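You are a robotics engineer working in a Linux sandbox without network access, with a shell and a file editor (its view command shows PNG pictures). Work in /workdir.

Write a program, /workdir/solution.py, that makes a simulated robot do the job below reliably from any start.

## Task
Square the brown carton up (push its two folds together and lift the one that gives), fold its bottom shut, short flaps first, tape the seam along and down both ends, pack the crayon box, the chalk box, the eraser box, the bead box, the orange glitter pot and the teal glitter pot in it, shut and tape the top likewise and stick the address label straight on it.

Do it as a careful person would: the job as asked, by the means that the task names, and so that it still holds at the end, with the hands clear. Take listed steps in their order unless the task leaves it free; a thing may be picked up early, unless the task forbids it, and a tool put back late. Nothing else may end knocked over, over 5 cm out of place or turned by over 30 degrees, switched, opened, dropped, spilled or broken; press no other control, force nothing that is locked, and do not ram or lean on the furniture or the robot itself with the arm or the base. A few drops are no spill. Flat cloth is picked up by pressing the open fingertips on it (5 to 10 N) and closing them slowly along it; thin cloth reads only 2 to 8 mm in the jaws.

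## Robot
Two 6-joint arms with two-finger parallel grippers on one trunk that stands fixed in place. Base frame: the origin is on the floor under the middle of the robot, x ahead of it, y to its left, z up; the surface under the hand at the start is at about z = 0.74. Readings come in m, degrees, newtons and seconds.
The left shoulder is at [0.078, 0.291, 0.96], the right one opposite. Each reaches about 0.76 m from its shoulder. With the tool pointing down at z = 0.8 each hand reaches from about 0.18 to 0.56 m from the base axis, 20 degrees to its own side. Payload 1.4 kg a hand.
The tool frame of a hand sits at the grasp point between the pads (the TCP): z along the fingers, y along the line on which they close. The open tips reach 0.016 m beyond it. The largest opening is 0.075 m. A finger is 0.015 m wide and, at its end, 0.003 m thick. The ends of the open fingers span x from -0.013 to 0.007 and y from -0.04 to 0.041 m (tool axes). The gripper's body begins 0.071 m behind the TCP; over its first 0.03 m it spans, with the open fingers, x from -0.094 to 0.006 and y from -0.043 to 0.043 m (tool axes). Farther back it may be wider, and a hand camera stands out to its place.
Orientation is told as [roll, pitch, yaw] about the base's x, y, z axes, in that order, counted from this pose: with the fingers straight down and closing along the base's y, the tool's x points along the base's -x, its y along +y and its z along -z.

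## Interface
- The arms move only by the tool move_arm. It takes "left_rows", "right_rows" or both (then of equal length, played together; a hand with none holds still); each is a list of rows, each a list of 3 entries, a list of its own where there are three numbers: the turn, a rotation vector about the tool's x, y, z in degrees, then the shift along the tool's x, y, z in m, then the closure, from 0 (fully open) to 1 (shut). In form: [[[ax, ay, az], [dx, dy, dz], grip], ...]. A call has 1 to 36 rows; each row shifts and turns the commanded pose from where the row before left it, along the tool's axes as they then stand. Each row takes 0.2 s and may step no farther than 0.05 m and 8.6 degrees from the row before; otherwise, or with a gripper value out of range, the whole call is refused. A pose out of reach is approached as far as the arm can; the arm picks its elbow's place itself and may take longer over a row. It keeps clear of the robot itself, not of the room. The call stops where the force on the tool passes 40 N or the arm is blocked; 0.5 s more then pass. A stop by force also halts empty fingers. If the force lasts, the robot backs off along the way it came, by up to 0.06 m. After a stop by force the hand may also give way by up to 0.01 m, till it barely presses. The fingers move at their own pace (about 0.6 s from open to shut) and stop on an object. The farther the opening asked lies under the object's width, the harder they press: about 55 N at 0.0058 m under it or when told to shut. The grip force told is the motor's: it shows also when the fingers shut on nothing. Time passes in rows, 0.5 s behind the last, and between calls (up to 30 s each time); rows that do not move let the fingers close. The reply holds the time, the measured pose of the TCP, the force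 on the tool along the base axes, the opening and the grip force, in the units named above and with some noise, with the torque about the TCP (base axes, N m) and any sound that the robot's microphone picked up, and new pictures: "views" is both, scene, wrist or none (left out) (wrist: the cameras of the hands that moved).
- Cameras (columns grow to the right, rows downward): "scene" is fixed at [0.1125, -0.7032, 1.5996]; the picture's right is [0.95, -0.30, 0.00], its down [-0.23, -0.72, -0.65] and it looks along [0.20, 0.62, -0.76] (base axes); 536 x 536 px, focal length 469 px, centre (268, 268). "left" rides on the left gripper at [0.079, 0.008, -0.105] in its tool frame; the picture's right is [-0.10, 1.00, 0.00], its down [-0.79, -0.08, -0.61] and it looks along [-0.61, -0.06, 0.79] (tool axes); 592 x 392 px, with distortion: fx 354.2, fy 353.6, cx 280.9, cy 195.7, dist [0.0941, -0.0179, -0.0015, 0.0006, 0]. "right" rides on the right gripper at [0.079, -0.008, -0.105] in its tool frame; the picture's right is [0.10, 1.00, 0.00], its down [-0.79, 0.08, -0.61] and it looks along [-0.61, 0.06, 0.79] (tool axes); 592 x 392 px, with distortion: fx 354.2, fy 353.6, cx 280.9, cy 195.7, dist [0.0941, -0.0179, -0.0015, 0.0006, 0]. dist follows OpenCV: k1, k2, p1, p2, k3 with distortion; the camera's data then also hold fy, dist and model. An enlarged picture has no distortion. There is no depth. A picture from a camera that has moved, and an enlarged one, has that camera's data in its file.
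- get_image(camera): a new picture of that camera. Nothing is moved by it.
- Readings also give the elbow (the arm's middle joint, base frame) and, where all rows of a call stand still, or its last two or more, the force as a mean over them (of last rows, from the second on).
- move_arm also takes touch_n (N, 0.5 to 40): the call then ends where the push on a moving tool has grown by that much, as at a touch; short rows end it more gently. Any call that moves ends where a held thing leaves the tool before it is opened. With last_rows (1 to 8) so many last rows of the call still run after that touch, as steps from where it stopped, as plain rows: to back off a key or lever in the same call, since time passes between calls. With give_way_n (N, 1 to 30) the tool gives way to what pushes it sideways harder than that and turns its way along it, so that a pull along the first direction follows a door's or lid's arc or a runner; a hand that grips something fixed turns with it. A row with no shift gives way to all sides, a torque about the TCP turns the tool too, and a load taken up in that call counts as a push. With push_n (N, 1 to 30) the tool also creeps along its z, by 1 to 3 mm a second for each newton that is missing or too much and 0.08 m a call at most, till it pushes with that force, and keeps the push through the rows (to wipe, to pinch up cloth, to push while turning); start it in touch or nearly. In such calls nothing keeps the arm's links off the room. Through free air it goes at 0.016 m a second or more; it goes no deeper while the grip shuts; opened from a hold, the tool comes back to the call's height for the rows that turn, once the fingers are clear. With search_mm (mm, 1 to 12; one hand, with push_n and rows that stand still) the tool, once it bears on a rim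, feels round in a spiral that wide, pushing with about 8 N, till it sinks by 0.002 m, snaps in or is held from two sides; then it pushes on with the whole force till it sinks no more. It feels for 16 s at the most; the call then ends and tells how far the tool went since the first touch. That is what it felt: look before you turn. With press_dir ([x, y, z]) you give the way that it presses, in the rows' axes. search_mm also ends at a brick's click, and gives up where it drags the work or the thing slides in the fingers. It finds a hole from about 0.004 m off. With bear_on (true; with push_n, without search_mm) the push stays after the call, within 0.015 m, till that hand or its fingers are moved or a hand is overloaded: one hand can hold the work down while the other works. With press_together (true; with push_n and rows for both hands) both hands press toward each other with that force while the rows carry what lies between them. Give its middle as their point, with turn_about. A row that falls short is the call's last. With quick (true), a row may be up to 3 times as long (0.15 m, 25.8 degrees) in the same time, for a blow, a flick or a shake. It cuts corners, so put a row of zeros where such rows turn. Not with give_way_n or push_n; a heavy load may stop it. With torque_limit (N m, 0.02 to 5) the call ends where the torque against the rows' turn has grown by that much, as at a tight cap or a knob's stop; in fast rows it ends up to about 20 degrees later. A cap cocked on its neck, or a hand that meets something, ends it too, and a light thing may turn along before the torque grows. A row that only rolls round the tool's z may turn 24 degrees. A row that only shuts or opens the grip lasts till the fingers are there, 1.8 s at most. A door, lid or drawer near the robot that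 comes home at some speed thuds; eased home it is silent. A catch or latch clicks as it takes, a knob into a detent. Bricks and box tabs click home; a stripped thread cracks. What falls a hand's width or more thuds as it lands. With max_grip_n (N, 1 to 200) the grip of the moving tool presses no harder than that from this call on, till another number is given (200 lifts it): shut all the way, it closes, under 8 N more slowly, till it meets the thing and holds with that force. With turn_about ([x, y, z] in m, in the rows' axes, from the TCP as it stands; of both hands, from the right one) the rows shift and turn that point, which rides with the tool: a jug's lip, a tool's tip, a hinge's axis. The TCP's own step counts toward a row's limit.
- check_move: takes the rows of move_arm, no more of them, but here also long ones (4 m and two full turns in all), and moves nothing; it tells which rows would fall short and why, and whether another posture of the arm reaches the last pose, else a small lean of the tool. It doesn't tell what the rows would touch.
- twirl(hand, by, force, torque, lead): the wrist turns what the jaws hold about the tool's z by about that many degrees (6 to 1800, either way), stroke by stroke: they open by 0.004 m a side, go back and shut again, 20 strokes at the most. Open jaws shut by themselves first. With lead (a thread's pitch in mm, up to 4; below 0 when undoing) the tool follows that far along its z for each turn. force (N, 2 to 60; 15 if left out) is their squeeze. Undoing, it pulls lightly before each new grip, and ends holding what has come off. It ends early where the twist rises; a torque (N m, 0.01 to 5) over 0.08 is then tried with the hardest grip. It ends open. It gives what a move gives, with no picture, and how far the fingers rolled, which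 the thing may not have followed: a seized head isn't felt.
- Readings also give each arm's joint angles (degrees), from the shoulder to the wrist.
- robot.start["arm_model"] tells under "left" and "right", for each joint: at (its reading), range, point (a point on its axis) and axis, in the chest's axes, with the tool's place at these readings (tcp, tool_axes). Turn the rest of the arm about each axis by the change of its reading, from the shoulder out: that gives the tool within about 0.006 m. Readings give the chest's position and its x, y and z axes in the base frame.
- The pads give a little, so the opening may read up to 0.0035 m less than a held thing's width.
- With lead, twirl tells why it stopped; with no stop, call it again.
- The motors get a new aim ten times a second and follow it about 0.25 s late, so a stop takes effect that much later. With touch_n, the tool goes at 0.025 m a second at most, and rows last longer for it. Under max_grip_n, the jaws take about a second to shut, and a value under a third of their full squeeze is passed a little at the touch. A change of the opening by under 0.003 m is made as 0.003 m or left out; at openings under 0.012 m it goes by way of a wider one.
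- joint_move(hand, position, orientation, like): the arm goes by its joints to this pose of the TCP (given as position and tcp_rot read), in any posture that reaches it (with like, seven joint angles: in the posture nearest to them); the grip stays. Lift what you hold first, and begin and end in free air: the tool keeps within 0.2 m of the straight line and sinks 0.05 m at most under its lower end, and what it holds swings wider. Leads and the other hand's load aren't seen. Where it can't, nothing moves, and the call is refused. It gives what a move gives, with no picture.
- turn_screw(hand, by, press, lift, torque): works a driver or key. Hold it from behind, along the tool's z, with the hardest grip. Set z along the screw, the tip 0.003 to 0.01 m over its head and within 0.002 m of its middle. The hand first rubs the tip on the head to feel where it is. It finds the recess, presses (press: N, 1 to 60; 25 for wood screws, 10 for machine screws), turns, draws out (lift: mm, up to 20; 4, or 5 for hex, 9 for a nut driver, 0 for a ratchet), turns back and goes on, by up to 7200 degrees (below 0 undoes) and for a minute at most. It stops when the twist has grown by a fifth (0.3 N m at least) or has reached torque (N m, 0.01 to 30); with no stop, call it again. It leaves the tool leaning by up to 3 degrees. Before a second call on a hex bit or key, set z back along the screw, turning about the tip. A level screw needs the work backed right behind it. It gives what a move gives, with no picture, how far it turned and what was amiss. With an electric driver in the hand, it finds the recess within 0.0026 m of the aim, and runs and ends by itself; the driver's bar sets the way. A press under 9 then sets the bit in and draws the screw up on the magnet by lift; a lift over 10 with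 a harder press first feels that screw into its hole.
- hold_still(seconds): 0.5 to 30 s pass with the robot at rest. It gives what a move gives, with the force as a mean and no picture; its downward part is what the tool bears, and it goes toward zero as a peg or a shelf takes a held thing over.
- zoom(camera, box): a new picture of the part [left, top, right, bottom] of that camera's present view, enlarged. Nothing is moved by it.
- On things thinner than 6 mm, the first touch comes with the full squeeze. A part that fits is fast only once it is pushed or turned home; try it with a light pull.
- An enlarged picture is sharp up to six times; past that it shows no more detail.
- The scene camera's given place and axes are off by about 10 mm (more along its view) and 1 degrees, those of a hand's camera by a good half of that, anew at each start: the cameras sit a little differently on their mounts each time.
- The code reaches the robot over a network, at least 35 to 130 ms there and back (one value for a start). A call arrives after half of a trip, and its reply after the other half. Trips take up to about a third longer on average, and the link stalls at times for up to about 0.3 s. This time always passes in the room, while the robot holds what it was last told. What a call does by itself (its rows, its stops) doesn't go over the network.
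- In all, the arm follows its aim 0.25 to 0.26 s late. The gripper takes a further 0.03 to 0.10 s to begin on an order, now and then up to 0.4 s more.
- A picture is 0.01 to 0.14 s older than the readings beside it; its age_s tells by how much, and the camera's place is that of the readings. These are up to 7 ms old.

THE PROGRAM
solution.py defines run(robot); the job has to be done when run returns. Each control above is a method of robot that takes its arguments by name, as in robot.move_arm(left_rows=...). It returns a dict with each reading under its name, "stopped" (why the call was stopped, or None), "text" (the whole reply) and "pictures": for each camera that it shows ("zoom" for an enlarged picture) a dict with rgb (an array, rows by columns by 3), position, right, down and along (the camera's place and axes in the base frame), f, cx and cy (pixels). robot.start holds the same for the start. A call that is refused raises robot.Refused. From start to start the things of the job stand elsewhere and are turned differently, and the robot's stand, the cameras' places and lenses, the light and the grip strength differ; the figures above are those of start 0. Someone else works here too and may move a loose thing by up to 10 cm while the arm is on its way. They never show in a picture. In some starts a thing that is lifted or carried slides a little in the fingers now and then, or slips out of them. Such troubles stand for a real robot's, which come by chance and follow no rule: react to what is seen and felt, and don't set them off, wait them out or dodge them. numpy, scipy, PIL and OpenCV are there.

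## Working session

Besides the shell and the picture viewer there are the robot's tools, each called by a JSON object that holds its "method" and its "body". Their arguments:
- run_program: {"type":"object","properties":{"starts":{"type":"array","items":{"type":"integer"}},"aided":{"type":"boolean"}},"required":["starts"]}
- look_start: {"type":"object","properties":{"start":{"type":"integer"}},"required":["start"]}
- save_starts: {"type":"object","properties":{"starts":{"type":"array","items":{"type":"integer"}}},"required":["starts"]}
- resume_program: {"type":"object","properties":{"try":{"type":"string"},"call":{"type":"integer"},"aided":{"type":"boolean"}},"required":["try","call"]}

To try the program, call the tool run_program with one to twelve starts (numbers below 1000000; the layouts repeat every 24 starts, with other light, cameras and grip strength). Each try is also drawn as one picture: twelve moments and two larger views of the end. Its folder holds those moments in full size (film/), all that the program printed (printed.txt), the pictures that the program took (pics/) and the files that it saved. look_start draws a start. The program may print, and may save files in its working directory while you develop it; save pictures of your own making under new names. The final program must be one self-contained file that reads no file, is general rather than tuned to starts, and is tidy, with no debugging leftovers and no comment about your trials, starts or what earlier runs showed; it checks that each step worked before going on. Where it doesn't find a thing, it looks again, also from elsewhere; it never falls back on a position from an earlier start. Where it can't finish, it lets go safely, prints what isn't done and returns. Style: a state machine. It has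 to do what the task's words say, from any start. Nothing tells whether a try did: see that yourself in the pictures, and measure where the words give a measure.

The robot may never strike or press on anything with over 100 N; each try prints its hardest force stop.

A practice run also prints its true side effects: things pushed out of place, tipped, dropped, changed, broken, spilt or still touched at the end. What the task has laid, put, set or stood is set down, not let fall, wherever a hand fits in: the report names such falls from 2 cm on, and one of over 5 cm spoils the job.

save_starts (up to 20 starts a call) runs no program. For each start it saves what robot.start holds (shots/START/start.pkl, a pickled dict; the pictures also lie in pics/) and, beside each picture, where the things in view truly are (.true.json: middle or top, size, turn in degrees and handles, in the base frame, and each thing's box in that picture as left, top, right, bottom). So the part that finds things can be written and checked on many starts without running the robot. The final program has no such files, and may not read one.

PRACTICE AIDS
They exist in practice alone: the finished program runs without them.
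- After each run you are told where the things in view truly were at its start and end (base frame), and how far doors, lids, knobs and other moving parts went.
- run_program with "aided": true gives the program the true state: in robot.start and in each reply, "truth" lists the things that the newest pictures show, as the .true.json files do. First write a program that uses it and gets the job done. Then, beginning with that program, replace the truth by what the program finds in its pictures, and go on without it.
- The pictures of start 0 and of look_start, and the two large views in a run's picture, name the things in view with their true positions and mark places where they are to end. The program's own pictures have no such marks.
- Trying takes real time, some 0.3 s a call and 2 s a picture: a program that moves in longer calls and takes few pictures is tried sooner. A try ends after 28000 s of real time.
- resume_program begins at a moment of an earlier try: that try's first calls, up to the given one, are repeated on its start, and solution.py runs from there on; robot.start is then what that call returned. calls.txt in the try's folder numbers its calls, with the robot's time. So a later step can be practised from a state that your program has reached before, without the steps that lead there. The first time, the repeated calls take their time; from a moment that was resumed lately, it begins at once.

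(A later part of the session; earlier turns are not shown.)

View /workdir/tmp/m.png

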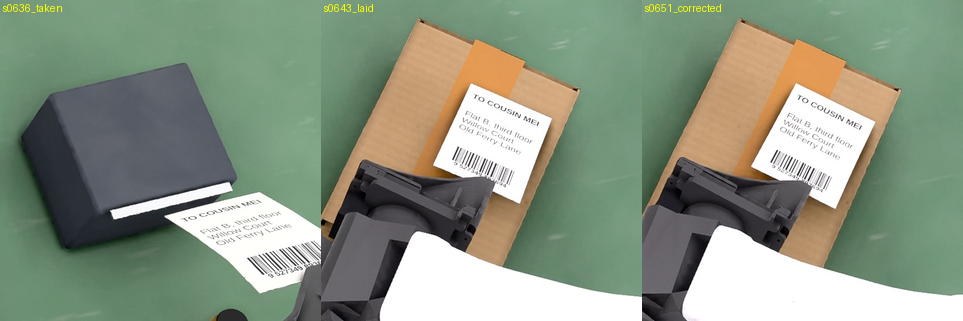

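```bash
cd /workdir && python3 - <<'E'
p='/workdir/src/g6_label.py'; s=open(p).read()
old=s[s.index("        best = np.argmin(crowding(rooms, 14)"):s.index("    def choose(")]
new='''        costs = crowding(rooms, 14) + [.6 * dip + .05 * abs(bearing) for bearing, _, dip, _ in options]
        rooms = np.c_[rooms, np.full(len(options), -99.0)]
        for bearing, flip, _, turn in {options[k][:2] + (0,) + options[k][3:] for k in np.argsort(costs)[:45]}:
            self.choose(bearing, flip, 25, turn)
            alike = [option[:2] + option[3:] == (bearing, flip, turn) for option in options]
            rooms[alike, 2] = body.ease("left", tip_at(self.pin, ATTITUDES[ATTITUDES[:, 2, 2] < -.6]), width=0, touched=[carton.hull],
                                        partner=body.right.angles(self.pose(LAYING[-1]))).max()
        best = np.argmin(costs + crowding(rooms[:, 2:], 18))
        self.choose(*options[best])
        self.room = rooms[best].min()
        log("  label", options[best], ints(rooms[best]))

'''
s=s.replace(old,new)
s=s.replace('''    def drawn(self, distance):''','''    @property
    def pin(self):
        return self.place @ vec(.032, 0, .001) + .012 * self.carton.pose.R[:, 1]

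    def drawn(self, distance):''').replace("[place @ vec(.028, 0, .001)]","[self.pin]")
s=s.replace('''        body.move(right=body.right.aimed.shifted(.045 * away + .012 * Z), speed=.04)
''','''        body.move(right=body.right.aimed.shifted(.045 * away + .012 * Z), speed=.04)
        body.move(left=[FREE, body.left.aimed.shifted(.04 * Z)], speed=.08)
        body.park("left", "right")
''')
s=s.replace('''self.carton, 10,
                   [body.right.q])
        R = put_finger(body, "right", [point for stroke in strokes for point in stroke], self.carton, 6, [body.left.q])''','''self.carton, 10,
                   body.right.angles(stack([tip_at(point, pointing(60, 25)) for point in ends])))
        R = put_finger(body, "right", ends, self.carton, 6, [body.left.q])''').replace('''        put_finger(body, "left", [self.carton.pose @''','''        ends = [point for stroke in strokes for point in stroke]
        put_finger(body, "left", [self.carton.pose @''')
open(p,'w').write(s)
p='/workdir/src/d_body.py'; s=open(p).read()
s=s.replace('''            self.ease(hand, tip_at(points[-1], ATTITUDES[chosen]), width=0, partner=q) for q in partners]''','''            self.ease(hand, tip_at(point, ATTITUDES[chosen]), width=0, partner=q) for q in partners for point in points[1:]]''')
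open(p,'w').write(s)
E
grep -n "\.attitude(" src/*.py; cat src/*.py > tmp/lib.py; cat >> dev/off.py <<'E'
lib.ints=ints; lib.dbg=lib.arms=lambda *a,**k: None
EDGE={0:.18,1:.25,2:.20,3:.26,4:.33,5:.31,6:.30,7:.29,8:.27,9:.26,10:.27,11:.34,12:.24,13:.20,14:.30,15:.31,16:.22,17:.38,18:.31,19:.19,20:.30,21:.30,22:.2,23:.21}
def spot(n):
    x=float(np.clip(.47,EDGE[n]+.125,max(EDGE[n]+.30,.45))); return x,-.05-.5*max(x-.47,0),-38
E
cat > dev/t8.py <<'E'
from off import *
import time
for n in range(24):
    b=fake_body(); b.things={}; T=truth(n); W=standing(*spot(n),upper=SHUT,lower=SHUT)
    if 'address label' not in T: print(n,'-'); continue
    t=T['address label']; L=level(*t['centre'],t['yaw']+90); t0=time.time(); print(n,end=''); A=Labelling(b,L,W)
print(time.time()-t0)
E
cd dev; python3 t8.py
```

```text
src/g2_flaps.py:160:        R = body.attitude("right", [pin[0] + .03 * Z, *pin], [carton.flap(RIGHT), carton.flap(RIGHT, 1, 45)],
src/g6_label.py:19:    R = body.attitude(hand, [points[0] + .03 * Z, *points[::-1]], [TABLE_TOP] + body.surroundings, [carton.hull], partners)
0  label (55, 1, 25, 0) (15,-4,23)
1  label (-45, 1, 35, 180) (3,10,34)
2  label (55, 1, 30, 0) (-29,-4,23)
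3  label (-40, 1, 30, 180) (11,10,34)
4  label (25, -1, 15, 0) (-5,23,16)
5  label (55, -1, 15, 0) (-6,17,23)
6  label (55, 1, 15, 0) (-4,-5,23)
7  label (-45, 1, 35, 180) (-2,10,34)
8  label (20, -1, 30, 0) (2,21,15)
9  label (20, -1, 35, 0) (-15,20,15)
10  label (-45, 1, 35, 180) (4,10,34)
11  label (-75, 1, 20, 180) (18,14,34)
12  label (-75, 1, 15, 180) (-9,14,34)
13  label (-55, 1, 35, 180) (-3,6,34)
14  label (-40, 1, 25, 180) (8,10,34)
15  label (25, -1, 35, 0) (-2,22,16)
16  label (30, -1, 20, 0) (-4,23,16)
17  label (-50, 1, 35, 180) (6,8,32)
18  label (10, -1, 35, 0) (7,19,10)
19  label (15, -1, 35, 0) (-8,19,11)
20  label (-45, 1, 35, 180) (8,10,34)
21  label (55, 1, 25, 0) (14,-4,23)
22  label (20, -1, 35, 0) (4,20,15)
23  label (60, -1, 15, 0) (-2,8,23)
0.4778268337249756
```

```bash
cd /workdir && python3 - <<'E'
p='/workdir/src/g6_label.py'; s=open(p).read()
s=s.replace("picks.append([drawn_back(self.pinch, .04), self.pinch, self.drawn(.1)])","picks.append([drawn_back(self.pinch, .03), self.pinch, self.drawn(.02, .015), self.drawn(.025, .11)])")
s=s.replace('''    def drawn(self, distance):
        return self.pinch.shifted(distance * (.3 * Z - self.label.R[:, 0]))''','''    def drawn(self, out, up):
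        return self.pinch.shifted(up * Z - out * self.label.R[:, 0])''')
s=s.replace('''        body.move(right=[self.drawn(.05), self.drawn(.1)], speed=.04)
        body.move(right=self.drawn(.1).shifted(.08 * Z), speed=.08)''','''        body.move(right=[self.drawn(.02, .015), self.drawn(.025, .11)], speed=.04)''').replace("closure(.024), .04)","closure(.024), .03)").replace("for dip in (15, 20, 25, 30, 35)","for dip in range(15, 46, 5)")
s=s.replace("Pose(held, rot(Y, 30))","Pose(held, rot(Y, 36))")
open(p,'w').write(s)
E
cat src/*.py > tmp/lib.py; cd dev; python3 t8.py
```

```text
0  label (-40, 1, 40, 180) (3,11,32)
1  label (-40, 1, 35, 180) (15,15,32)
2  label (50, -1, 40, 0) (-12,24,23)
3  label (-40, 1, 25, 180) (13,15,32)
4  label (-45, 1, 45, 180) (7,16,32)
5  label (-45, 1, 45, 180) (10,16,32)
6  label (55, -1, 15, 0) (-3,21,23)
7  label (-45, 1, 45, 180) (15,16,32)
8  label (15, -1, 25, 0) (14,26,10)
9  label (-70, 1, 15, 180) (1,13,32)
10  label (-45, 1, 45, 180) (15,16,32)
11  label (-35, 1, 15, 180) (20,14,32)
12  label (15, -1, 45, 0) (5,25,10)
13  label (-45, 1, 45, 180) (13,16,32)
14  label (-35, 1, 20, 180) (12,13,32)
15  label (10, -1, 40, 0) (14,25,10)
16  label (-45, 1, 45, 180) (-3,16,32)
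17  label (-45, 1, 30, 180) (13,13,32)
18  label (25, -1, 45, 0) (12,27,15)
19  label (10, -1, 45, 0) (11,25,10)
20  label (-40, 1, 25, 180) (15,15,32)
21  label (-40, 1, 30, 180) (2,15,32)
22  label (25, -1, 20, 0) (7,28,15)
23  label (-40, 1, 40, 180) (3,11,32)
0.5283656120300293
```

```bash
cd /workdir && cat > dev/t9.py <<'E'
from off import *
b=fake_body(); W=standing(.484,-.048,-39,upper=SHUT,lower=SHUT)
B=range(-120,121,15); print(' '*9,' '.join('%3d'%x for x in B))
def pinch(bearing,flip,dip): return tip_at(vec(-.046,-.021*np.clip(bearing/40,-1,1),0),rot(Z,bearing)@rot(Y,dip)@axes(X,y=flip*Z))
for n in (2,6,9,16,21):
    t=truth(n)['address label']; L=level(*t['centre'],t['yaw']+90)
    for flip in (1,-1):
        for dip in (20,40):
            P=[L@pinch(x,flip,dip) for x in B]
            r=b.easiest('right',[[drawn_back(p,.025),p] for p in P],[TABLE_TOP],width=.016,touched=[feeder_under(L)])
            r2=b.easiest('right',[[p.shifted(.11*Z-.025*L.R[:,0])] for p in P],[TABLE_TOP],width=.0)
            print('%2d %2d %2d '%(n,flip,dip),' '.join('%3d'%x if x>-9 else '  .' for x in r),' | ',' '.join('%3d'%x if x>-9 else '  .' for x in r2))
for turn in (0,180):
  for flip in (1,-1):
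    for roll in (0,12):
      L=W.pose@level(0,-.028,.0483,turn)
      r=b.easiest('right',[[L@Pose(vec(.057-.101*cos(a),0,.101*sin(a)),rot(Y,36))@tip_at(-.021*np.clip(x/40,-1,1)*Y,rot(Z,x)@rot(Y,roll)@axes(X,y=flip*Z)) for a in (48,10)] for x in B],[TABLE_TOP],width=.01,touched=[W.hull])
      print('%3d %2d %2d'%(turn,flip,roll),' '.join('%3d'%x if x>-9 else '  .' for x in r))
E
cd dev; python3 t9.py
```

```text
          -120 -105 -90 -75 -60 -45 -30 -15   0  15  30  45  60  75  90 105 120
 2  1 20   -1  -6   .   .   .   .   .   .   .   .   .   .   4  -1  -8   .   .  |   -5   .   .   .   .   .   .   .   .   .  -6  -1  -8   .   .   .   .
 2  1 40    1  -7   .   .   .   .   .   .   .   .   .   .   .  10   9   4   1  |   -1  -2   .   .   .   .   .   .   .   .  -4   6   4  -1  -5   .   .
 2 -1 20   -1   .   .   .   .   .   .   .   .   .   .   .   .   .  -3   .   .  |   -7  -2   3  -2   .   .   .  -6   .   .   .   .  -6   .   .   .   .
 2 -1 40   13   .   .   .   .   .   .   .   .   .   .   .   .   .   1   6   3  |    3   3  -7   .   .   .   .  -4   .   .   .  -7   0  -3  -6   .   .
 6  1 20   -6   3  -5   .   .   .   .   .   .   .   .   .  10  -5   .   .   .  |    .  -6  -2   .   .   .  -5  -6   1  10   7  11  -1   .   .   .   .
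 6  1 40   -3   .   .   .   .   .  -7  -5   0  14   6   7  22  16   4  -5   .  |   -2   .   .   .   .   .  11  12  19  29  27  28  14   2  -7   .   .
 6 -1 20    .  -2   5  10   5   .   .   .   .   .   .   .  -5   2   .   .   .  |    .   .   2  12   8  11   0  -6  -5   .   .   .  -1   .   .   .   .
 6 -1 40    7  13  16  18  19   7   4  -5  -7   .   .   .   .   .  -3   0  -7  |   -3   6  17  25  29  27  18  12  11   .   .   .   .   .  -5   .   .
 9  1 20    .  -4   5  -1   .   .   .   .   .   .   .   .   .   0  -1   .   .  |    .   .  -7   0  -8   .   .   .   .  -5  -2   7  13   0   .   .   .
 9  1 40    4  -1   .   .   .   .   .   .  -8   .   .   .   .  -7  16   8   0  |   -8  -3  -8   .   .   .   .  11  11  17  24  19  16  14   4  -3   .
 9 -1 20    .   .  -1  10  12   .   .   .   .   .   .   .   .  -1   5  -4   .  |    .   .   .   0  14  10   9   1  -4   .   .   .  -8   .  -7   .   .
 9 -1 40    0   8  16  18  22   1   .   .  -8   .   .   .   .   .   .  -1   4  |    .  -3   4  14  16  19  27  17  11  11   .   .   .   .  -8  -3  -8
16  1 20    .   .   .   .   .   .   .   .   2  11  -1   .   .   .   .   .   .  |    .   .   .  -6  -6  -3  13   8   8   5   .   .   .   .   .   .   .
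16  1 40    .   .   .   .   .  -5  -2   .   0  28  20   4   .   .   .   .   .  |    .   .  -7  13  13  18  28  29  27  20   4   .   .   .   .   .   .
16 -1 20   -1   0   .   .   .   .   .   .   .   .  -3   .   .   .   .   .   .  |   10   8  14   2  -5  -6   .   .   .   .  -8   .   .   .   .   .   .
16 -1 40   13  13   .   .  -8  -5   .   .   .   .   .   .   0   .   .   .   .  |   28  29  29  20  14  12  -2   .   .   .   .  -7   .   .   .   .   .
21  1 20    .  -2   .   .   .  -5   .   .   .   9   8   7   8   .   .   .   .  |    .   .   .   .   .   4  -1   0   9  19   9   8  -1   .   .   .   .
21  1 40    .   .   .   .   .  -7   6   8  17  30  29  27  22   8   .   .   .  |   -8   .   .   .   .  -3  18  20  27  36  29  27  15  -2   .   .   .
21 -1 20    .   .   5   8   9  18  -2   .   .   .   .   .   .  -4   .   .   .  |    .   .   4   8  10  20   8   0   0   2   .   .   .   .   .   .   .
21 -1 40   -5  12  16  18  22  29  17   9   7  -6   .   .   .   .   .   .   .  |    .   2  19  28  31  36  26  20  16  -5   .   .   .   .   .   .   .
  0  1  0   .   .   .   .   .   .   .   .   .   .   .   .  -6   .   .   .   .
  0  1 12   .   .   .   .   .   .   .   .   .   .   .   .  -4   0  -4   .   .
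  0 -1  0   .   .   .   .   .   .   .   .  19  26  26  23  15   .   .   .   .
  0 -1 12   .   .   .   .   .   .   .   .  17  33  35  31  26  16  -3   .   .
180  1  0   .   .   .  15  10  11   0   .   .   .   .   .   .   .   .   .   .
180  1 12   .   .   9  23  23  23  15   .   .   .   .   .   .   .   .   .   .
180 -1  0   .   .   .   .   .   .   .   .   .   .   .   .   .   .   .   .   .
180 -1 12   .   .   .   .   .   .   .   .   .   .   .   .   .   .   .   .   .
```

```bash
cd /workdir && python3 - <<'E'
p='/workdir/src/g6_label.py'; s=open(p).read()
old=s[s.index("class Labelling:"):s.index("    def bring(self):")]
new='''class Labelling:
    """The right hand pinches the label's free end, draws it off, and lays it from its other end on.

    The pinch has a bearing in the label's plane and one or the other finger on top. The hand cannot be
    held level, so the held end is pitched and twisted, at the feeder and over the lid, as far as needed."""

    def __init__(self, body, label, carton):
        self.body, self.label, self.carton = body, label, carton
        others = [TABLE_TOP] + [thing for name, thing in body.things.items() if name not in ("carton", "feeder")]
        at_feeder = [(pitch, twist) for pitch in (0, 10, 20, 30, 40) for twist in (0, 10, 20, 30, 38)]
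        at_lid = [(turn, pitch, twist) for turn in (0, 180) for pitch in (20, 30, 40) for twist in (0, 10, 20, 28)]
        steep, plans = ATTITUDES[ATTITUDES[:, 2, 2] < -.6][::2], []
        for pinch in [(bearing, flip) for bearing in range(-100, 101, 10) for flip in (1, -1)]:
            picks = body.easiest("right", [self.drawing(pinch, *bend) for bend in at_feeder], others + [carton.hull],
                                 width=.02, touched=[feeder_under(label)])
            lays = body.easiest("right", [[self.choose(pinch, *bend).pose(LAYING[0], .012), self.pose(LAYING[-1])]
                                          for bend in at_lid], others + [feeder_under(label)], width=.01,
                                touched=[carton.hull])
            pick_costs = crowding(picks[:, None], 14) + [.01 * pitch ** 2 + .02 * twist ** 2 for pitch, twist in at_feeder]
            lay_costs = crowding(lays[:, None], 14) + [.005 * pitch ** 2 + .1 * twist ** 2 for _, pitch, twist in at_lid]
            pick, lay = pick_costs.argmin(), lay_costs.argmin()
            if min(picks[pick], lays[lay]) > -3:
                self.choose(pinch, *at_lid[lay])
                pin = body.ease("left", tip_at(self.pin, steep), width=0, touched=[carton.hull],
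                                partner=body.right.angles(self.pose(LAYING[-1]))).max()
                plans.append((pick_costs[pick] + lay_costs[lay] + crowding(vec(pin), 16), pinch, at_feeder[pick], at_lid[lay], ints(vec(picks[pick], lays[lay], pin))))
        if not plans:
            raise Trouble("the label is out of reach")
        _, pinch, pick, lay, _ = min(plans)
        log("  label", min(plans))
        self.way = self.drawing(pinch, *pick)
        self.choose(pinch, *lay)

    @staticmethod
    def holding(point, pinch, pitch, twist):
        """The hand in the label's axes, with the middle of the held end at a point."""
        bearing, flip = pinch
        R = rot(Y, pitch) @ rot(X, -np.sign(bearing) * twist) @ rot(Z, bearing) @ axes(X, y=flip * Z)
        return tip_at(point - .021 * np.clip(bearing / 40, -1, 1) * Y, R)

    def drawing(self, pinch, pitch, twist):
        """The hand before the label, on it, and drawing it out and up."""
        on = self.holding(-.045 * X, pinch, pitch, twist)
        return [self.label @ on.shifted(by) for by in
                (-.03 * unit(on.R[:, 2] * vec(1, 1, 0)), 0, vec(-.02, 0, .015), vec(-.025, 0, .11))]

    def choose(self, pinch, turn, pitch, twist):
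        self.hold = pinch, pitch, twist
        self.place = self.aim = self.carton.pose @ level(0, -.028, HINGE_HEIGHT[LEFT] + SKIN, turn)
        return self

    @property
    def pin(self):
        return self.place @ vec(.032, 0, .001) + .012 * self.carton.pose.R[:, 1]

    def pose(self, slope, above=0.0):
        """The hand while the label slopes down to its place on the lid."""
        pinch, pitch, twist = self.hold
        held = vec(LABEL[0] / 2 - FREE_LENGTH * cos(slope), 0, FREE_LENGTH * sin(slope) + above + .0003 * twist)
        return self.aim @ self.holding(held, pinch, max(pitch, slope - 18), twist)

    def take(self):
        body = self.body
        before, on, *drawn = self.way
        body.approach("right", before, closure(.03), 0)
        body.move(right=on, speed=.05)
        body.settle("right")
        body.move(right=[1] * 4)
        body.move(right=drawn, speed=.04)
        body.right.carry(self.holding(np.zeros(3), self.hold[0], 0, 0).inverse(), vec((.04, 0, -.02, .045), (.08, 0, -.045, .045)))

'''
s=s.replace(old,new); open(p,'w').write(s)
E
cat src/*.py > tmp/lib.py; cd dev; python3 t8.py | sed 's/np.float64//'
```

```text
0  label ((50.33144053162706), (-50, 1), (40, 0), (180, 40, 0), '(9,13,32)')
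1  label ((20.98935283806076), (-50, 1), (30, 10), (180, 40, 0), '(15,13,32)')
2  label ((295.1884167717659), (60, 1), (20, 30), (0, 20, 20), '(-1,14,20)')
3  label ((14.875364435944759), (-70, 1), (20, 10), (180, 40, 0), '(13,14,31)')
4  label ((61.81436865612373), (-60, 1), (40, 38), (180, 40, 0), '(12,12,32)')
5  label ((30.989409993806717), (-50, 1), (40, 10), (180, 40, 0), '(12,13,32)')
6  label ((74.88463027522839), (50, 1), (30, 20), (0, 20, 20), '(11,11,20)')
7  label ((29.174129260549027), (-70, 1), (40, 10), (180, 40, 0), '(12,14,31)')
8  label ((13.5), (20, -1), (30, 0), (0, 30, 0), '(16,22,16)')
9  label ((113.10051742000401), (-60, 1), (0, 10), (180, 40, 0), '(4,12,32)')
10  label ((32.00060902986411), (-70, 1), (40, 20), (180, 40, 0), '(14,14,31)')
11  label ((12.0), (-40, 1), (20, 0), (180, 40, 0), '(15,16,32)')
12  label ((54.0), (60, 1), (20, 20), (0, 20, 20), '(15,14,20)')
13  label ((43.475366584440884), (-30, 1), (40, 20), (180, 40, 10), '(13,13,30)')
14  label ((11.593476685732044), (30, -1), (10, 0), (0, 20, 0), '(11,16,16)')
15  label ((20.5), (20, -1), (40, 0), (0, 30, 0), '(15,22,16)')
16  label ((56.160529200499376), (20, -1), (10, 38), (0, 30, 0), '(9,22,16)')
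17  label ((22.040530671589295), (-40, 1), (30, 10), (180, 40, 0), '(12,16,29)')
18  label ((48.48912970618318), (60, -1), (40, 0), (0, 40, 0), '(9,18,23)')
19  label ((54.46663524555041), (60, 1), (20, 20), (0, 20, 20), '(13,14,20)')
20  label ((15.989352838060762), (-50, 1), (20, 10), (180, 40, 0), '(14,13,32)')
21  label ((59.72993155609776), (-40, 1), (40, 0), (180, 40, 0), '(8,16,32)')
22  label ((13.5), (20, -1), (30, 0), (0, 30, 0), '(16,22,16)')
23  label ((70.5551585682671), (50, 1), (10, 30), (0, 20, 20), '(16,11,20)')
0.7460727691650391
```

```bash
cd /workdir && python3 - <<'E'
p='/workdir/dev/x54.py'; s=open(p).read()
s=s.replace("A=Labelling(body,L,C); A.take()","A=Labelling(body,L,C); A.way=A.drawing((60,1),30,35); A.choose((60,1),0,20,20); log(body.right.room(*A.way)); A.take()").replace("    A.correct(A.place@level(0,.004,0,3)); lab('corrected',A.place.p,A.place)\n","").replace("A.stick(); A.smooth()","A.stick(); lab('stuck',A.place.p,A.place); A.smooth()")
open(p,'w').write(s)
E
dev/b.sh dev/x54.py runs/080_start14/ck_0627_taped.pkl
```

```text
resume: runs/080_start14/ck_0627_taped.pkl
```

{"method": "resume_program", "body": {"try": "080_start14", "call": 627, "aided": true}}

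```text
start 14: the program ran to its end; ended at 1068 s after 0 calls; force stops 0; side effects: none; picture: runs/087_start14/film.png
truly, at the start (base frame, m): brown carton middle [0.458, 0.111, 0.742], turned -97.0 degrees; crayon box middle [0.397, 0.357, 0.75], turned -139.0 degrees; brown carton inside top [0.419, 0.116, 0.818], turned -97.0 degrees; chalk box middle [0.515, 0.395, 0.752], turned -133.0 degrees; eraser box middle [0.652, 0.281, 0.754], turned -88.0 degrees; bead box middle [0.668, 0.488, 0.755], turned 157.0 degrees; orange glitter pot middle [0.612, 0.379, 0.761], turned -89.0 degrees; teal glitter pot middle [0.458, 0.507, 0.761], turned 27.0 degrees; address label middle [0.58, -0.406, 0.815], turned -89.0 degrees; brown carton back bottom flap middle [0.357, -0.027, 0.751], turned to 0.0 degrees (shut 90.0, open 0.0); brown carton back wall middle [0.44, -0.037, 0.751], turned to 178.0 degrees (shut 90.0, open 0.0); brown carton front bottom flap middle [0.375, 0.122, 0.742], turned to 0.0 degrees (shut 90.0, open 0.0); brown carton left bottom flap middle [0.383, 0.151, 0.748], turned to 0.0 degrees (shut 90.0, open 0.0); brown carton left wall middle [0.462, 0.141, 0.748], turned to 2.0 degrees (shut 90.0, open 0.0); brown carton back top flap middle [0.523, -0.048, 0.751], turned to 0.0 degrees (shut 90.0, open 0.0); brown carton front top flap middle [0.542, 0.101, 0.742], turned to 0.0 degrees (shut 90.0, open 0.0)
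truly, at the end (base frame, m): brown carton middle [0.435, -0.108, 0.787], turned 141.0 degrees; address label middle [0.58, -0.406, 0.815], turned -89.0 degrees; red tape gun middle [0.316, -0.5, 0.769], turned 48.0 degrees; label feeder middle [0.606, -0.406, 0.777], turned -89.0 degrees
truly, parts that move: brown carton back bottom flap turns from 90 (shut) to 0 (open) degrees: 0 at the start, 0 to 0 on the way, 0 at the end; brown carton back wall turns from 90 (shut) to 0 (open) degrees: 178 at the start, 178 to 178 on the way, 178 at the end; brown carton front bottom flap turns from 90 (shut) to 0 (open) degrees: 0 at the start, 0 to 0 on the way, 0 at the end; brown carton left bottom flap turns from 90 (shut) to 0 (open) degrees: 0 at the start, 0 to 0 on the way, 0 at the end; brown carton left wall turns from 90 (shut) to 0 (open) degrees: 2 at the start, 2 to 2 on the way, 2 at the end; brown carton back top flap turns from 90 (shut) to 0 (open) degrees: 0 at the start, 0 to 0 on the way, 0 at the end; brown carton front top flap turns from 90 (shut) to 0 (open) degrees: 0 at the start, 0 to 0 on the way, 0 at the end
failed: ", line 787, in travel
    raise Trouble(f"the {hand} arm cannot reach")
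<run_path>.Trouble: the right arm cannot reach
```

```bash
cd /workdir && dev/l.sh 3 0.6
```

```text
/workdir/runs/087_start14
  label (np.float64(12.0), (-50, 1), (20, 0), (180, 40, 0), '(15,14,34)')
-51.41840147981307
Traceback (most recent call last):
  File "solution.py", line 1905, in run
    experiment(job, job.body, state)
    ~~~~~~~~~~^^^^^^^^^^^^^^^^^^^^^^
  File "solution.py", line 1955, in experiment
    A=Labelling(body,L,C); A.way=A.drawing((60,1),30,35); A.choose((60,1),0,20,20); log(body.right.room(*A.way)); A.take(); lab('taken',L.p,L); A.bring(); lab('laid',A.place.p,A.place)
                                                                                                                  ~~~~~~^^
  File "solution.py", line 1720, in take
    body.approach("right", before, closure(.03), 0)
    ~~~~~~~~~~~~~^^^^^^^^^^^^^^^^^^^^^^^^^^^^^^^^^^
  File "solution.py", line 813, in approach
    if self.travel(hand, drawn_back(pose, back), grip):
       ~~~~~~~~~~~^^^^^^^^^^^^^^^^^^^^^^^^^^^^^^^^^^^^
  File "solution.py", line 787, in travel
    raise Trouble(f"the {hand} arm cannot reach")
<run_path>.Trouble: the right arm cannot reach

end #627 t1068 wall 1
ls: cannot access 's*.jpg': No such file or directory
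```

View /workdir/tmp/m.png

```text
The path /workdir/tmp/m.png does not exist. Please provide a valid path.
```

```bash
cd /workdir && sed -i 's/A.way=A.drawing((60,1),30,35); A.choose((60,1),0,20,20)/A.way=A.drawing((-60,1),35,38); A.choose((-60,1),180,20,20)/' dev/x54.py && dev/b.sh dev/x54.py runs/080_start14/ck_0627_taped.pkl
```

```text
resume: runs/080_start14/ck_0627_taped.pkl
```

{"method": "resume_program", "body": {"try": "080_start14", "call": 627, "aided": true}}

```text
start 14: the program ran to its end; ended at 1068 s after 0 calls; force stops 0; side effects: none; picture: runs/088_start14/film.png
truly, at the start (base frame, m): brown carton middle [0.458, 0.111, 0.742], turned -97.0 degrees; crayon box middle [0.397, 0.357, 0.75], turned -139.0 degrees; brown carton inside top [0.419, 0.116, 0.818], turned -97.0 degrees; chalk box middle [0.515, 0.395, 0.752], turned -133.0 degrees; eraser box middle [0.652, 0.281, 0.754], turned -88.0 degrees; bead box middle [0.668, 0.488, 0.755], turned 157.0 degrees; orange glitter pot middle [0.612, 0.379, 0.761], turned -89.0 degrees; teal glitter pot middle [0.458, 0.507, 0.761], turned 27.0 degrees; address label middle [0.58, -0.406, 0.815], turned -89.0 degrees; brown carton back bottom flap middle [0.357, -0.027, 0.751], turned to 0.0 degrees (shut 90.0, open 0.0); brown carton back wall middle [0.44, -0.037, 0.751], turned to 178.0 degrees (shut 90.0, open 0.0); brown carton front bottom flap middle [0.375, 0.122, 0.742], turned to 0.0 degrees (shut 90.0, open 0.0); brown carton left bottom flap middle [0.383, 0.151, 0.748], turned to 0.0 degrees (shut 90.0, open 0.0); brown carton left wall middle [0.462, 0.141, 0.748], turned to 2.0 degrees (shut 90.0, open 0.0); brown carton back top flap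 middle [0.523, -0.048, 0.751], turned to 0.0 degrees (shut 90.0, open 0.0); brown carton front top flap middle [0.542, 0.101, 0.742], turned to 0.0 degrees (shut 90.0, open 0.0)
truly, at the end (base frame, m): brown carton middle [0.435, -0.108, 0.787], turned 141.0 degrees; address label middle [0.58, -0.406, 0.815], turned -89.0 degrees; red tape gun middle [0.316, -0.5, 0.769], turned 48.0 degrees; label feeder middle [0.606, -0.406, 0.777], turned -89.0 degrees
truly, parts that move: brown carton back bottom flap turns from 90 (shut) to 0 (open) degrees: 0 at the start, 0 to 0 on the way, 0 at the end; brown carton back wall turns from 90 (shut) to 0 (open) degrees: 178 at the start, 178 to 178 on the way, 178 at the end; brown carton front bottom flap turns from 90 (shut) to 0 (open) degrees: 0 at the start, 0 to 0 on the way, 0 at the end; brown carton left bottom flap turns from 90 (shut) to 0 (open) degrees: 0 at the start, 0 to 0 on the way, 0 at the end; brown carton left wall turns from 90 (shut) to 0 (open) degrees: 2 at the start, 2 to 2 on the way, 2 at the end; brown carton back top flap turns from 90 (shut) to 0 (open) degrees: 0 at the start, 0 to 0 on the way, 0 at the end; brown carton front top flap turns from 90 (shut) to 0 (open) degrees: 0 at the start, 0 to 0 on the way, 0 at the end
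failed: ", line 787, in travel
    raise Trouble(f"the {hand} arm cannot reach")
<run_path>.Trouble: the right arm cannot reach
```

```bash
cd /workdir && dev/l.sh 3 0.6
```

```text
/workdir/runs/088_start14
  label (np.float64(12.0), (-50, 1), (20, 0), (180, 40, 0), '(15,14,34)')
-36.88283288590952
Traceback (most recent call last):
  File "solution.py", line 1905, in run
    experiment(job, job.body, state)
    ~~~~~~~~~~^^^^^^^^^^^^^^^^^^^^^^
  File "solution.py", line 1955, in experiment
    A=Labelling(body,L,C); A.way=A.drawing((-60,1),35,38); A.choose((-60,1),180,20,20); log(body.right.room(*A.way)); A.take(); lab('taken',L.p,L); A.bring(); lab('laid',A.place.p,A.place)
                                                                                                                      ~~~~~~^^
  File "solution.py", line 1720, in take
    body.approach("right", before, closure(.03), 0)
    ~~~~~~~~~~~~~^^^^^^^^^^^^^^^^^^^^^^^^^^^^^^^^^^
  File "solution.py", line 813, in approach
    if self.travel(hand, drawn_back(pose, back), grip):
       ~~~~~~~~~~~^^^^^^^^^^^^^^^^^^^^^^^^^^^^^^^^^^^^
  File "solution.py", line 787, in travel
    raise Trouble(f"the {hand} arm cannot reach")
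<run_path>.Trouble: the right arm cannot reach

end #627 t1068 wall 1
ls: cannot access 's*.jpg': No such file or directory
```

View /workdir/tmp/m.png

```text
The path /workdir/tmp/m.png does not exist. Please provide a valid path.
```

```bash
cd /workdir && sed -i 's/A.way=A.drawing((-60,1),35,38); A.choose((-60,1),180,20,20)/A.choose((-50,1),180,20,20)/' dev/x54.py && dev/b.sh dev/x54.py runs/080_start14/ck_0627_taped.pkl
```

```text
resume: runs/080_start14/ck_0627_taped.pkl
```

{"method": "resume_program", "body": {"try": "080_start14", "call": 627, "aided": true}}

```text
start 14: the program ran to its end; ended at 1209 s after 69 calls; force stops 0; side effects: none; picture: runs/089_start14/film.png
truly, at the start (base frame, m): brown carton middle [0.458, 0.111, 0.742], turned -97.0 degrees; crayon box middle [0.397, 0.357, 0.75], turned -139.0 degrees; brown carton inside top [0.419, 0.116, 0.818], turned -97.0 degrees; chalk box middle [0.515, 0.395, 0.752], turned -133.0 degrees; eraser box middle [0.652, 0.281, 0.754], turned -88.0 degrees; bead box middle [0.668, 0.488, 0.755], turned 157.0 degrees; orange glitter pot middle [0.612, 0.379, 0.761], turned -89.0 degrees; teal glitter pot middle [0.458, 0.507, 0.761], turned 27.0 degrees; address label middle [0.58, -0.406, 0.815], turned -89.0 degrees; brown carton back bottom flap middle [0.357, -0.027, 0.751], turned to 0.0 degrees (shut 90.0, open 0.0); brown carton back wall middle [0.44, -0.037, 0.751], turned to 178.0 degrees (shut 90.0, open 0.0); brown carton front bottom flap middle [0.375, 0.122, 0.742], turned to 0.0 degrees (shut 90.0, open 0.0); brown carton left bottom flap middle [0.383, 0.151, 0.748], turned to 0.0 degrees (shut 90.0, open 0.0); brown carton left wall middle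 [0.462, 0.141, 0.748], turned to 2.0 degrees (shut 90.0, open 0.0); brown carton back top flap middle [0.523, -0.048, 0.751], turned to 0.0 degrees (shut 90.0, open 0.0); brown carton front top flap middle [0.542, 0.101, 0.742], turned to 0.0 degrees (shut 90.0, open 0.0)
truly, at the end (base frame, m): brown carton middle [0.436, -0.109, 0.787], turned 141.0 degrees; address label middle [0.47, -0.075, 0.835], turned 49.0 degrees; label feeder middle [0.606, -0.406, 0.777], turned -89.0 degrees
truly, parts that move: brown carton back bottom flap turns from 90 (shut) to 0 (open) degrees: 0 at the start, 0 to 0 on the way, 0 at the end; brown carton back wall turns from 90 (shut) to 0 (open) degrees: 178 at the start, 89.9 to 178 on the way, 89.9 at the end; brown carton front bottom flap turns from 90 (shut) to 0 (open) degrees: 0 at the start, 0 to 0 on the way, 0 at the end; brown carton left bottom flap turns from 90 (shut) to 0 (open) degrees: 0 at the start, 0 to 0 on the way, 0 at the end; brown carton left wall turns from 90 (shut) to 0 (open) degrees: 2 at the start, 2 to 90.1 on the way, 90.1 at the end; brown carton back top flap turns from 90 (shut) to 0 (open) degrees: 0 at the start, 0 to 90.3 on the way, 90.2 at the end; brown carton front top flap turns from 90 (shut) to 0 (open) degrees: 0 at the start, 0 to 90.2 on the way, 90.2 at the end; brown carton left top flap turns from 90 (shut) to 0 (open) degrees: 90 at the start, 89.9 to 90 on the way, 89.9 at the end
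```

```bash
cd /workdir && dev/l.sh 3 0.6
```

```text
/workdir/runs/089_start14
  label (np.float64(12.0), (-50, 1), (20, 0), (180, 40, 0), '(15,14,34)')
15.495861160447149
   #634 taken 
    label 634 (-34,0,80) yaw -3.0 tilt 33 (48,111)
   #641 laid 
    label 641 (5,3,30) yaw -9.0 tilt 36 (-3,63)
  attitude left (20,22,22) (10,-18,-98)
   #653 stuck 
    label 653 (-6,2,-2) yaw -2.0 tilt 0 (-2,-2)
  attitude left (17,16,17,17,17,17,17,17) (-15,-85,-50)
  attitude right (29,31,36,22,27,27,31,31,36,22,27,27,31) (20,7,-98)
   stroke (-25,1,1)
   stroke (-29,-21,1)
   stroke (-24,30,0)
   #674 done 
    label 674 (-6,2,-2) yaw -2.0 tilt 0 (-2,-2)
== labelled #674 t1173 wall 158
   #696 end 
   gun 694 [0.517, -0.257, 0.769] -7.0 0
end #696 t1209 wall 201
```

View /workdir/tmp/m.png

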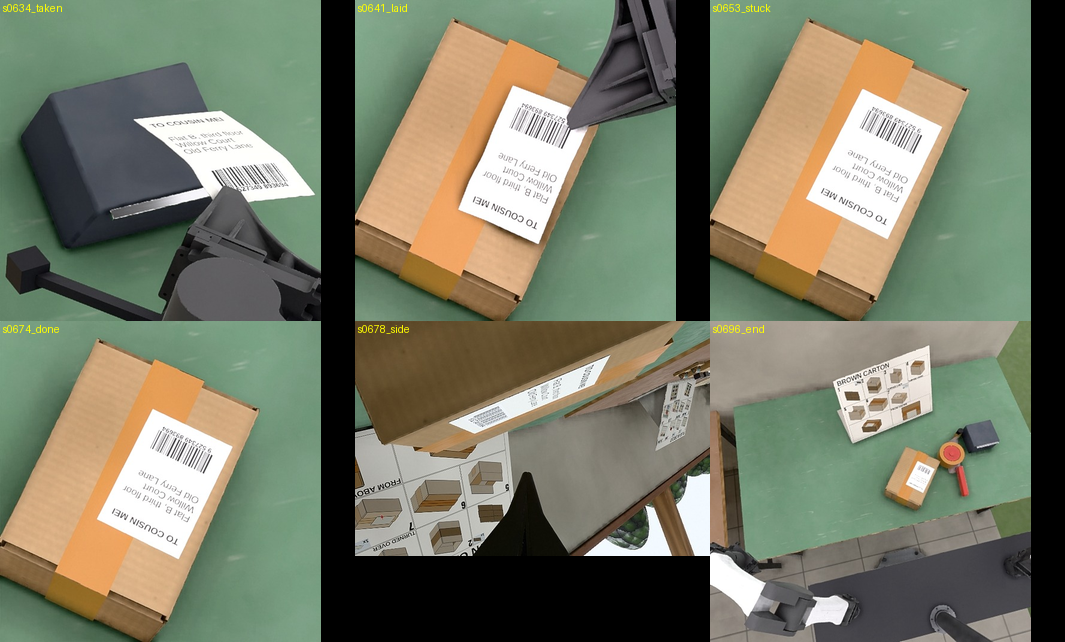

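```bash
cd /workdir
cat dev/sq2.py dev/e28b.py; cat src/h_job.py
```

```text
LONG, SHORT = .2135, .1535
def square(job, body, snapit=True):
    F=job.flat; U=F.R[:,0]
    def finger(u,z,lean): return tip_at(F@vec(u,0,z),F.R@rot(Z,90)@rot(X,lean)@DOWN)
    def gap(): return norm(body.left.tip-body.right.tip)
    body.travel('left',finger(-.2,.12,-8),1); body.travel('right',finger(.2,.12,30),1)
    body.move(finger(-.192,.015,-8),finger(.197,.015,30)); body.settle('left','right')
    body.move([finger(-.192,.002,-8),finger(-.184,.003,-8)],[finger(.197,.002,30),finger(.183,.002,30)],speed=.04)
    body.move([18*U,18*U,18*U],[-18*U,finger(.178,.04,30),finger(.172,.06,30)],speed=.035); arms('gap %.3f'%gap())
    A=lambda th: -.184+.065*min(th-15,75)/75
    def C(th): return finger(A(th)+.004+LONG+.153*cos(th)+.002*sin(th),.002+.153*sin(th),np.interp(th,[0,90,135],[30,40,35]))
    steps=[(35,10),(45,6),(60,4),(75,3),(90,2),(105,2)]
    body.move([(finger(A(th),.004,-8-37*(th-15)/90),f*U) for th,f in steps],[(C(th),-f*U-3*Z*(th>70)) for th,f in steps],speed=.07); arms('105')
    a=A(90)
    body.move([(finger(a-.03,.02,-45),0*U),finger(a-.07,.07,-30),finger(a-.10,.15,-15)],-3.5*Z)
    body.move(right=[C(th) for th in (115,125,134)],speed=.08); arms('135',['right']); snap('135',F.p+.08*Z,.33)
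    E=C(134); body.move(right=[(E.shifted(.01*U+.03*Z),0*U),E.shifted(.06*U+.075*Z),E.shifted(.16*U+.09*Z)],speed=.1)
    return F@level(a+.004+LONG/2,0,.0787,0)
def pinch(K,bend,skew,side,u=0):
    d=cos(bend)*Y-sin(bend)*Z
    return K@Pose(-.048*d+u*X,axes(cos(skew)*d+sin(skew)*X,y=side*np.cross(X,d)))
def lift_path(K,E,bend,lean,ks):
    out=[]
    for k in ks:
        tilt=np.interp(k,[0,.7,1],[0,85,90]); yaw=wrap(heading(E.R[:,0])-K.yaw)*np.interp(k,[0,.3,.9],[0,0,1])
        p=K.p+np.interp(k,[0,.15,.9],[0,0,1])*(E.p-K.p); p[2]=np.interp(k,[0,.15,.35,.5,.7,.9,1],[K.p[2],.95,.985,.985,.955,.93,E.p[2]])
        out.append((Pose(p,rot(Z,yaw)@K.R@rot(X,-tilt)),np.interp(k,[0,.3,1],[bend,10,lean])))
    return out
def plan_pinch(body,hand,T,th,E,u=0):
    K=T@Pose(vec(.0768*cos(th),-.0465,.0768*sin(th)),np.eye(3)); EK=E@Pose(vec(.0768*cos(th),.0768*sin(th),.1678),rot(X,-90))
    opts=[(b,sk,sd,ln) for b in (15,25,35,45) for sk in range(-45,46,15) for sd in (1,-1) for ln in (-15,0,15)]
    ks=[0,.15,.35,.5,.7,.9,1]
    e=body.easiest(hand,[[pinch(K,b,sk,sd,u).shifted(-.06*K.R[:,1])]+[pinch(Q,bb,sk,sd,u) for Q,bb in lift_path(K,EK,b,ln,ks)] for b,sk,sd,ln in opts])
    score=np.minimum(e,10)*3-np.array([.5*b-.2*ln for b,sk,sd,ln in opts]); k=score.argmax()
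    return K,EK,opts[k],e[k]
def experiment(job, body, state):
    T=job.T; c=T.p
    snap('lying',c,.33); T,th,_=tube_truth(T)
    body.obstacles['tube']=block(T,(-.13,-.125,-.08),(.15,.125,.08))
    E=level(.40,0,TABLE,-20)
    K,EK,(b,sk,sd,ln),e=plan_pinch(body,'left',T,th,E,.02); log(b,sk,sd,ln,e)
    P=pinch(K,b,sk,sd,.02); V=K.R[:,1]
    body.travel('left',P.shifted(-.06*V+.06*Z),0); body.move(left=P.shifted(-.06*V-.008*Z)); body.settle('left')
    body.move(left=[P.shifted(-.005*Z),P,1,1,1,1],speed=.06); arms('shut')
    body.obstacles.pop('tube')
    body.move(left=[pinch(Q,bb,sk,sd,.02) for Q,bb in lift_path(K,EK,b,ln,[.15,.25,.35,.42,.5,.6,.7,.8,.9,1])],speed=.1,spin=30); body.settle('left'); arms('stood',['left']); snap('stood',c,.33); T,th,_=tube_truth(Pose(E.p+.12*Z,E.R@rot(X,-90)),th)
    job.T=T; job.th=th; checkpoint('stood')
    S=stand_frame(T); c=S.p+.14*Z
    S=S.shifted(S.R@vec(.0768*cos(th),.0768*(sin(th)-1),0))
    body.obstacles['tube']=block(S,(-.165,-.08,0),(.11,.08,.245))
    ang=[0,15,30,45,60,75,90,105,120,135,150,165]; H=hinge(S,90,'L')
    way=plan_fold(body,'right',H,ang,.055,-.025,[flap_block(hinge(S,90,k),0,.105) for k in 'FK'])
    body.travel('right',way[0].shifted(-.07*H.R[:,0]),1); body.settle('right')
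    for ks in ([0],[1,2],[3,4],[5,6],[7,8],[9,10,11]):
        body.move(right=[way[k] for k in ks],speed=.06); arms(ang[ks[-1]]); snap(ang[ks[-1]],c,.25); tube_truth(T,th)
    job.S=S; checkpoint('over')
    body.move(right=[way[k] for k in (10,9,8,7,6,5,4,3)]+[way[3].shifted(.05*Z-.03*H.R[:,0])],speed=.08)
    snap('off',c,.25); tube_truth(T,th); checkpoint('off')

# ---------------------------------------------------------------- the job

class Job:
    """The state machine. Each state does one step, checks it and names the next state."""

    def __init__(self, robot):
        self.body = Body(robot)
        self.flat = None

    def find_carton(self):
        body = self.body
        body.move(left=0.0, right=0.0)
        body.park("left", "right")
        for name in ("scene", "left", "right"):
            if name != "scene":
                R = rot(Z, -25 * SIDE[name]) @ rot(Y, 10) @ DOWN
                body.travel(name, body.viewpoint(name, vec(.45, .05, TABLE), .42, R))
            camera = body.look(name)
            if name != "scene":
                body.park(name)
            flat = spot_flat(camera)
            if flat is not None:
                self.flat = facing_of_flat(body.look(name, flat.p) if name == "scene" else camera, flat)
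            if self.flat is not None:
                return "calibrate"
        raise Trouble("the flat carton is not to be seen")

    def calibrate(self):
        body = self.body
        sightings = {}
        for hand, arm in body.arms.items():
            sightings[hand] = []
            for pose in calibration_poses(body, hand, self.flat, 11):
                body.travel(hand, pose)
                body.wait(.5)
                camera = body.look(hand)
                edges = aligned_on_flat(camera, self.flat)
                if edges is not None:
                    sightings[hand].append(Sighting(arm.q - WIND_UP * arm.strain, camera, edges))
            body.park(hand)
        camera = body.look("scene", self.flat.p)
        edges = aligned_on_flat(camera, self.flat)
        scene = [] if edges is None else [Sighting(None, camera, edges)]
        self.flat, misfits = calibrate(body, self.flat, sightings, scene)
        log("calibrated", {h: len(s) for h, s in sightings.items()}, np.round(misfits, 1), self.flat.p, self.flat.yaw)
        return None
```

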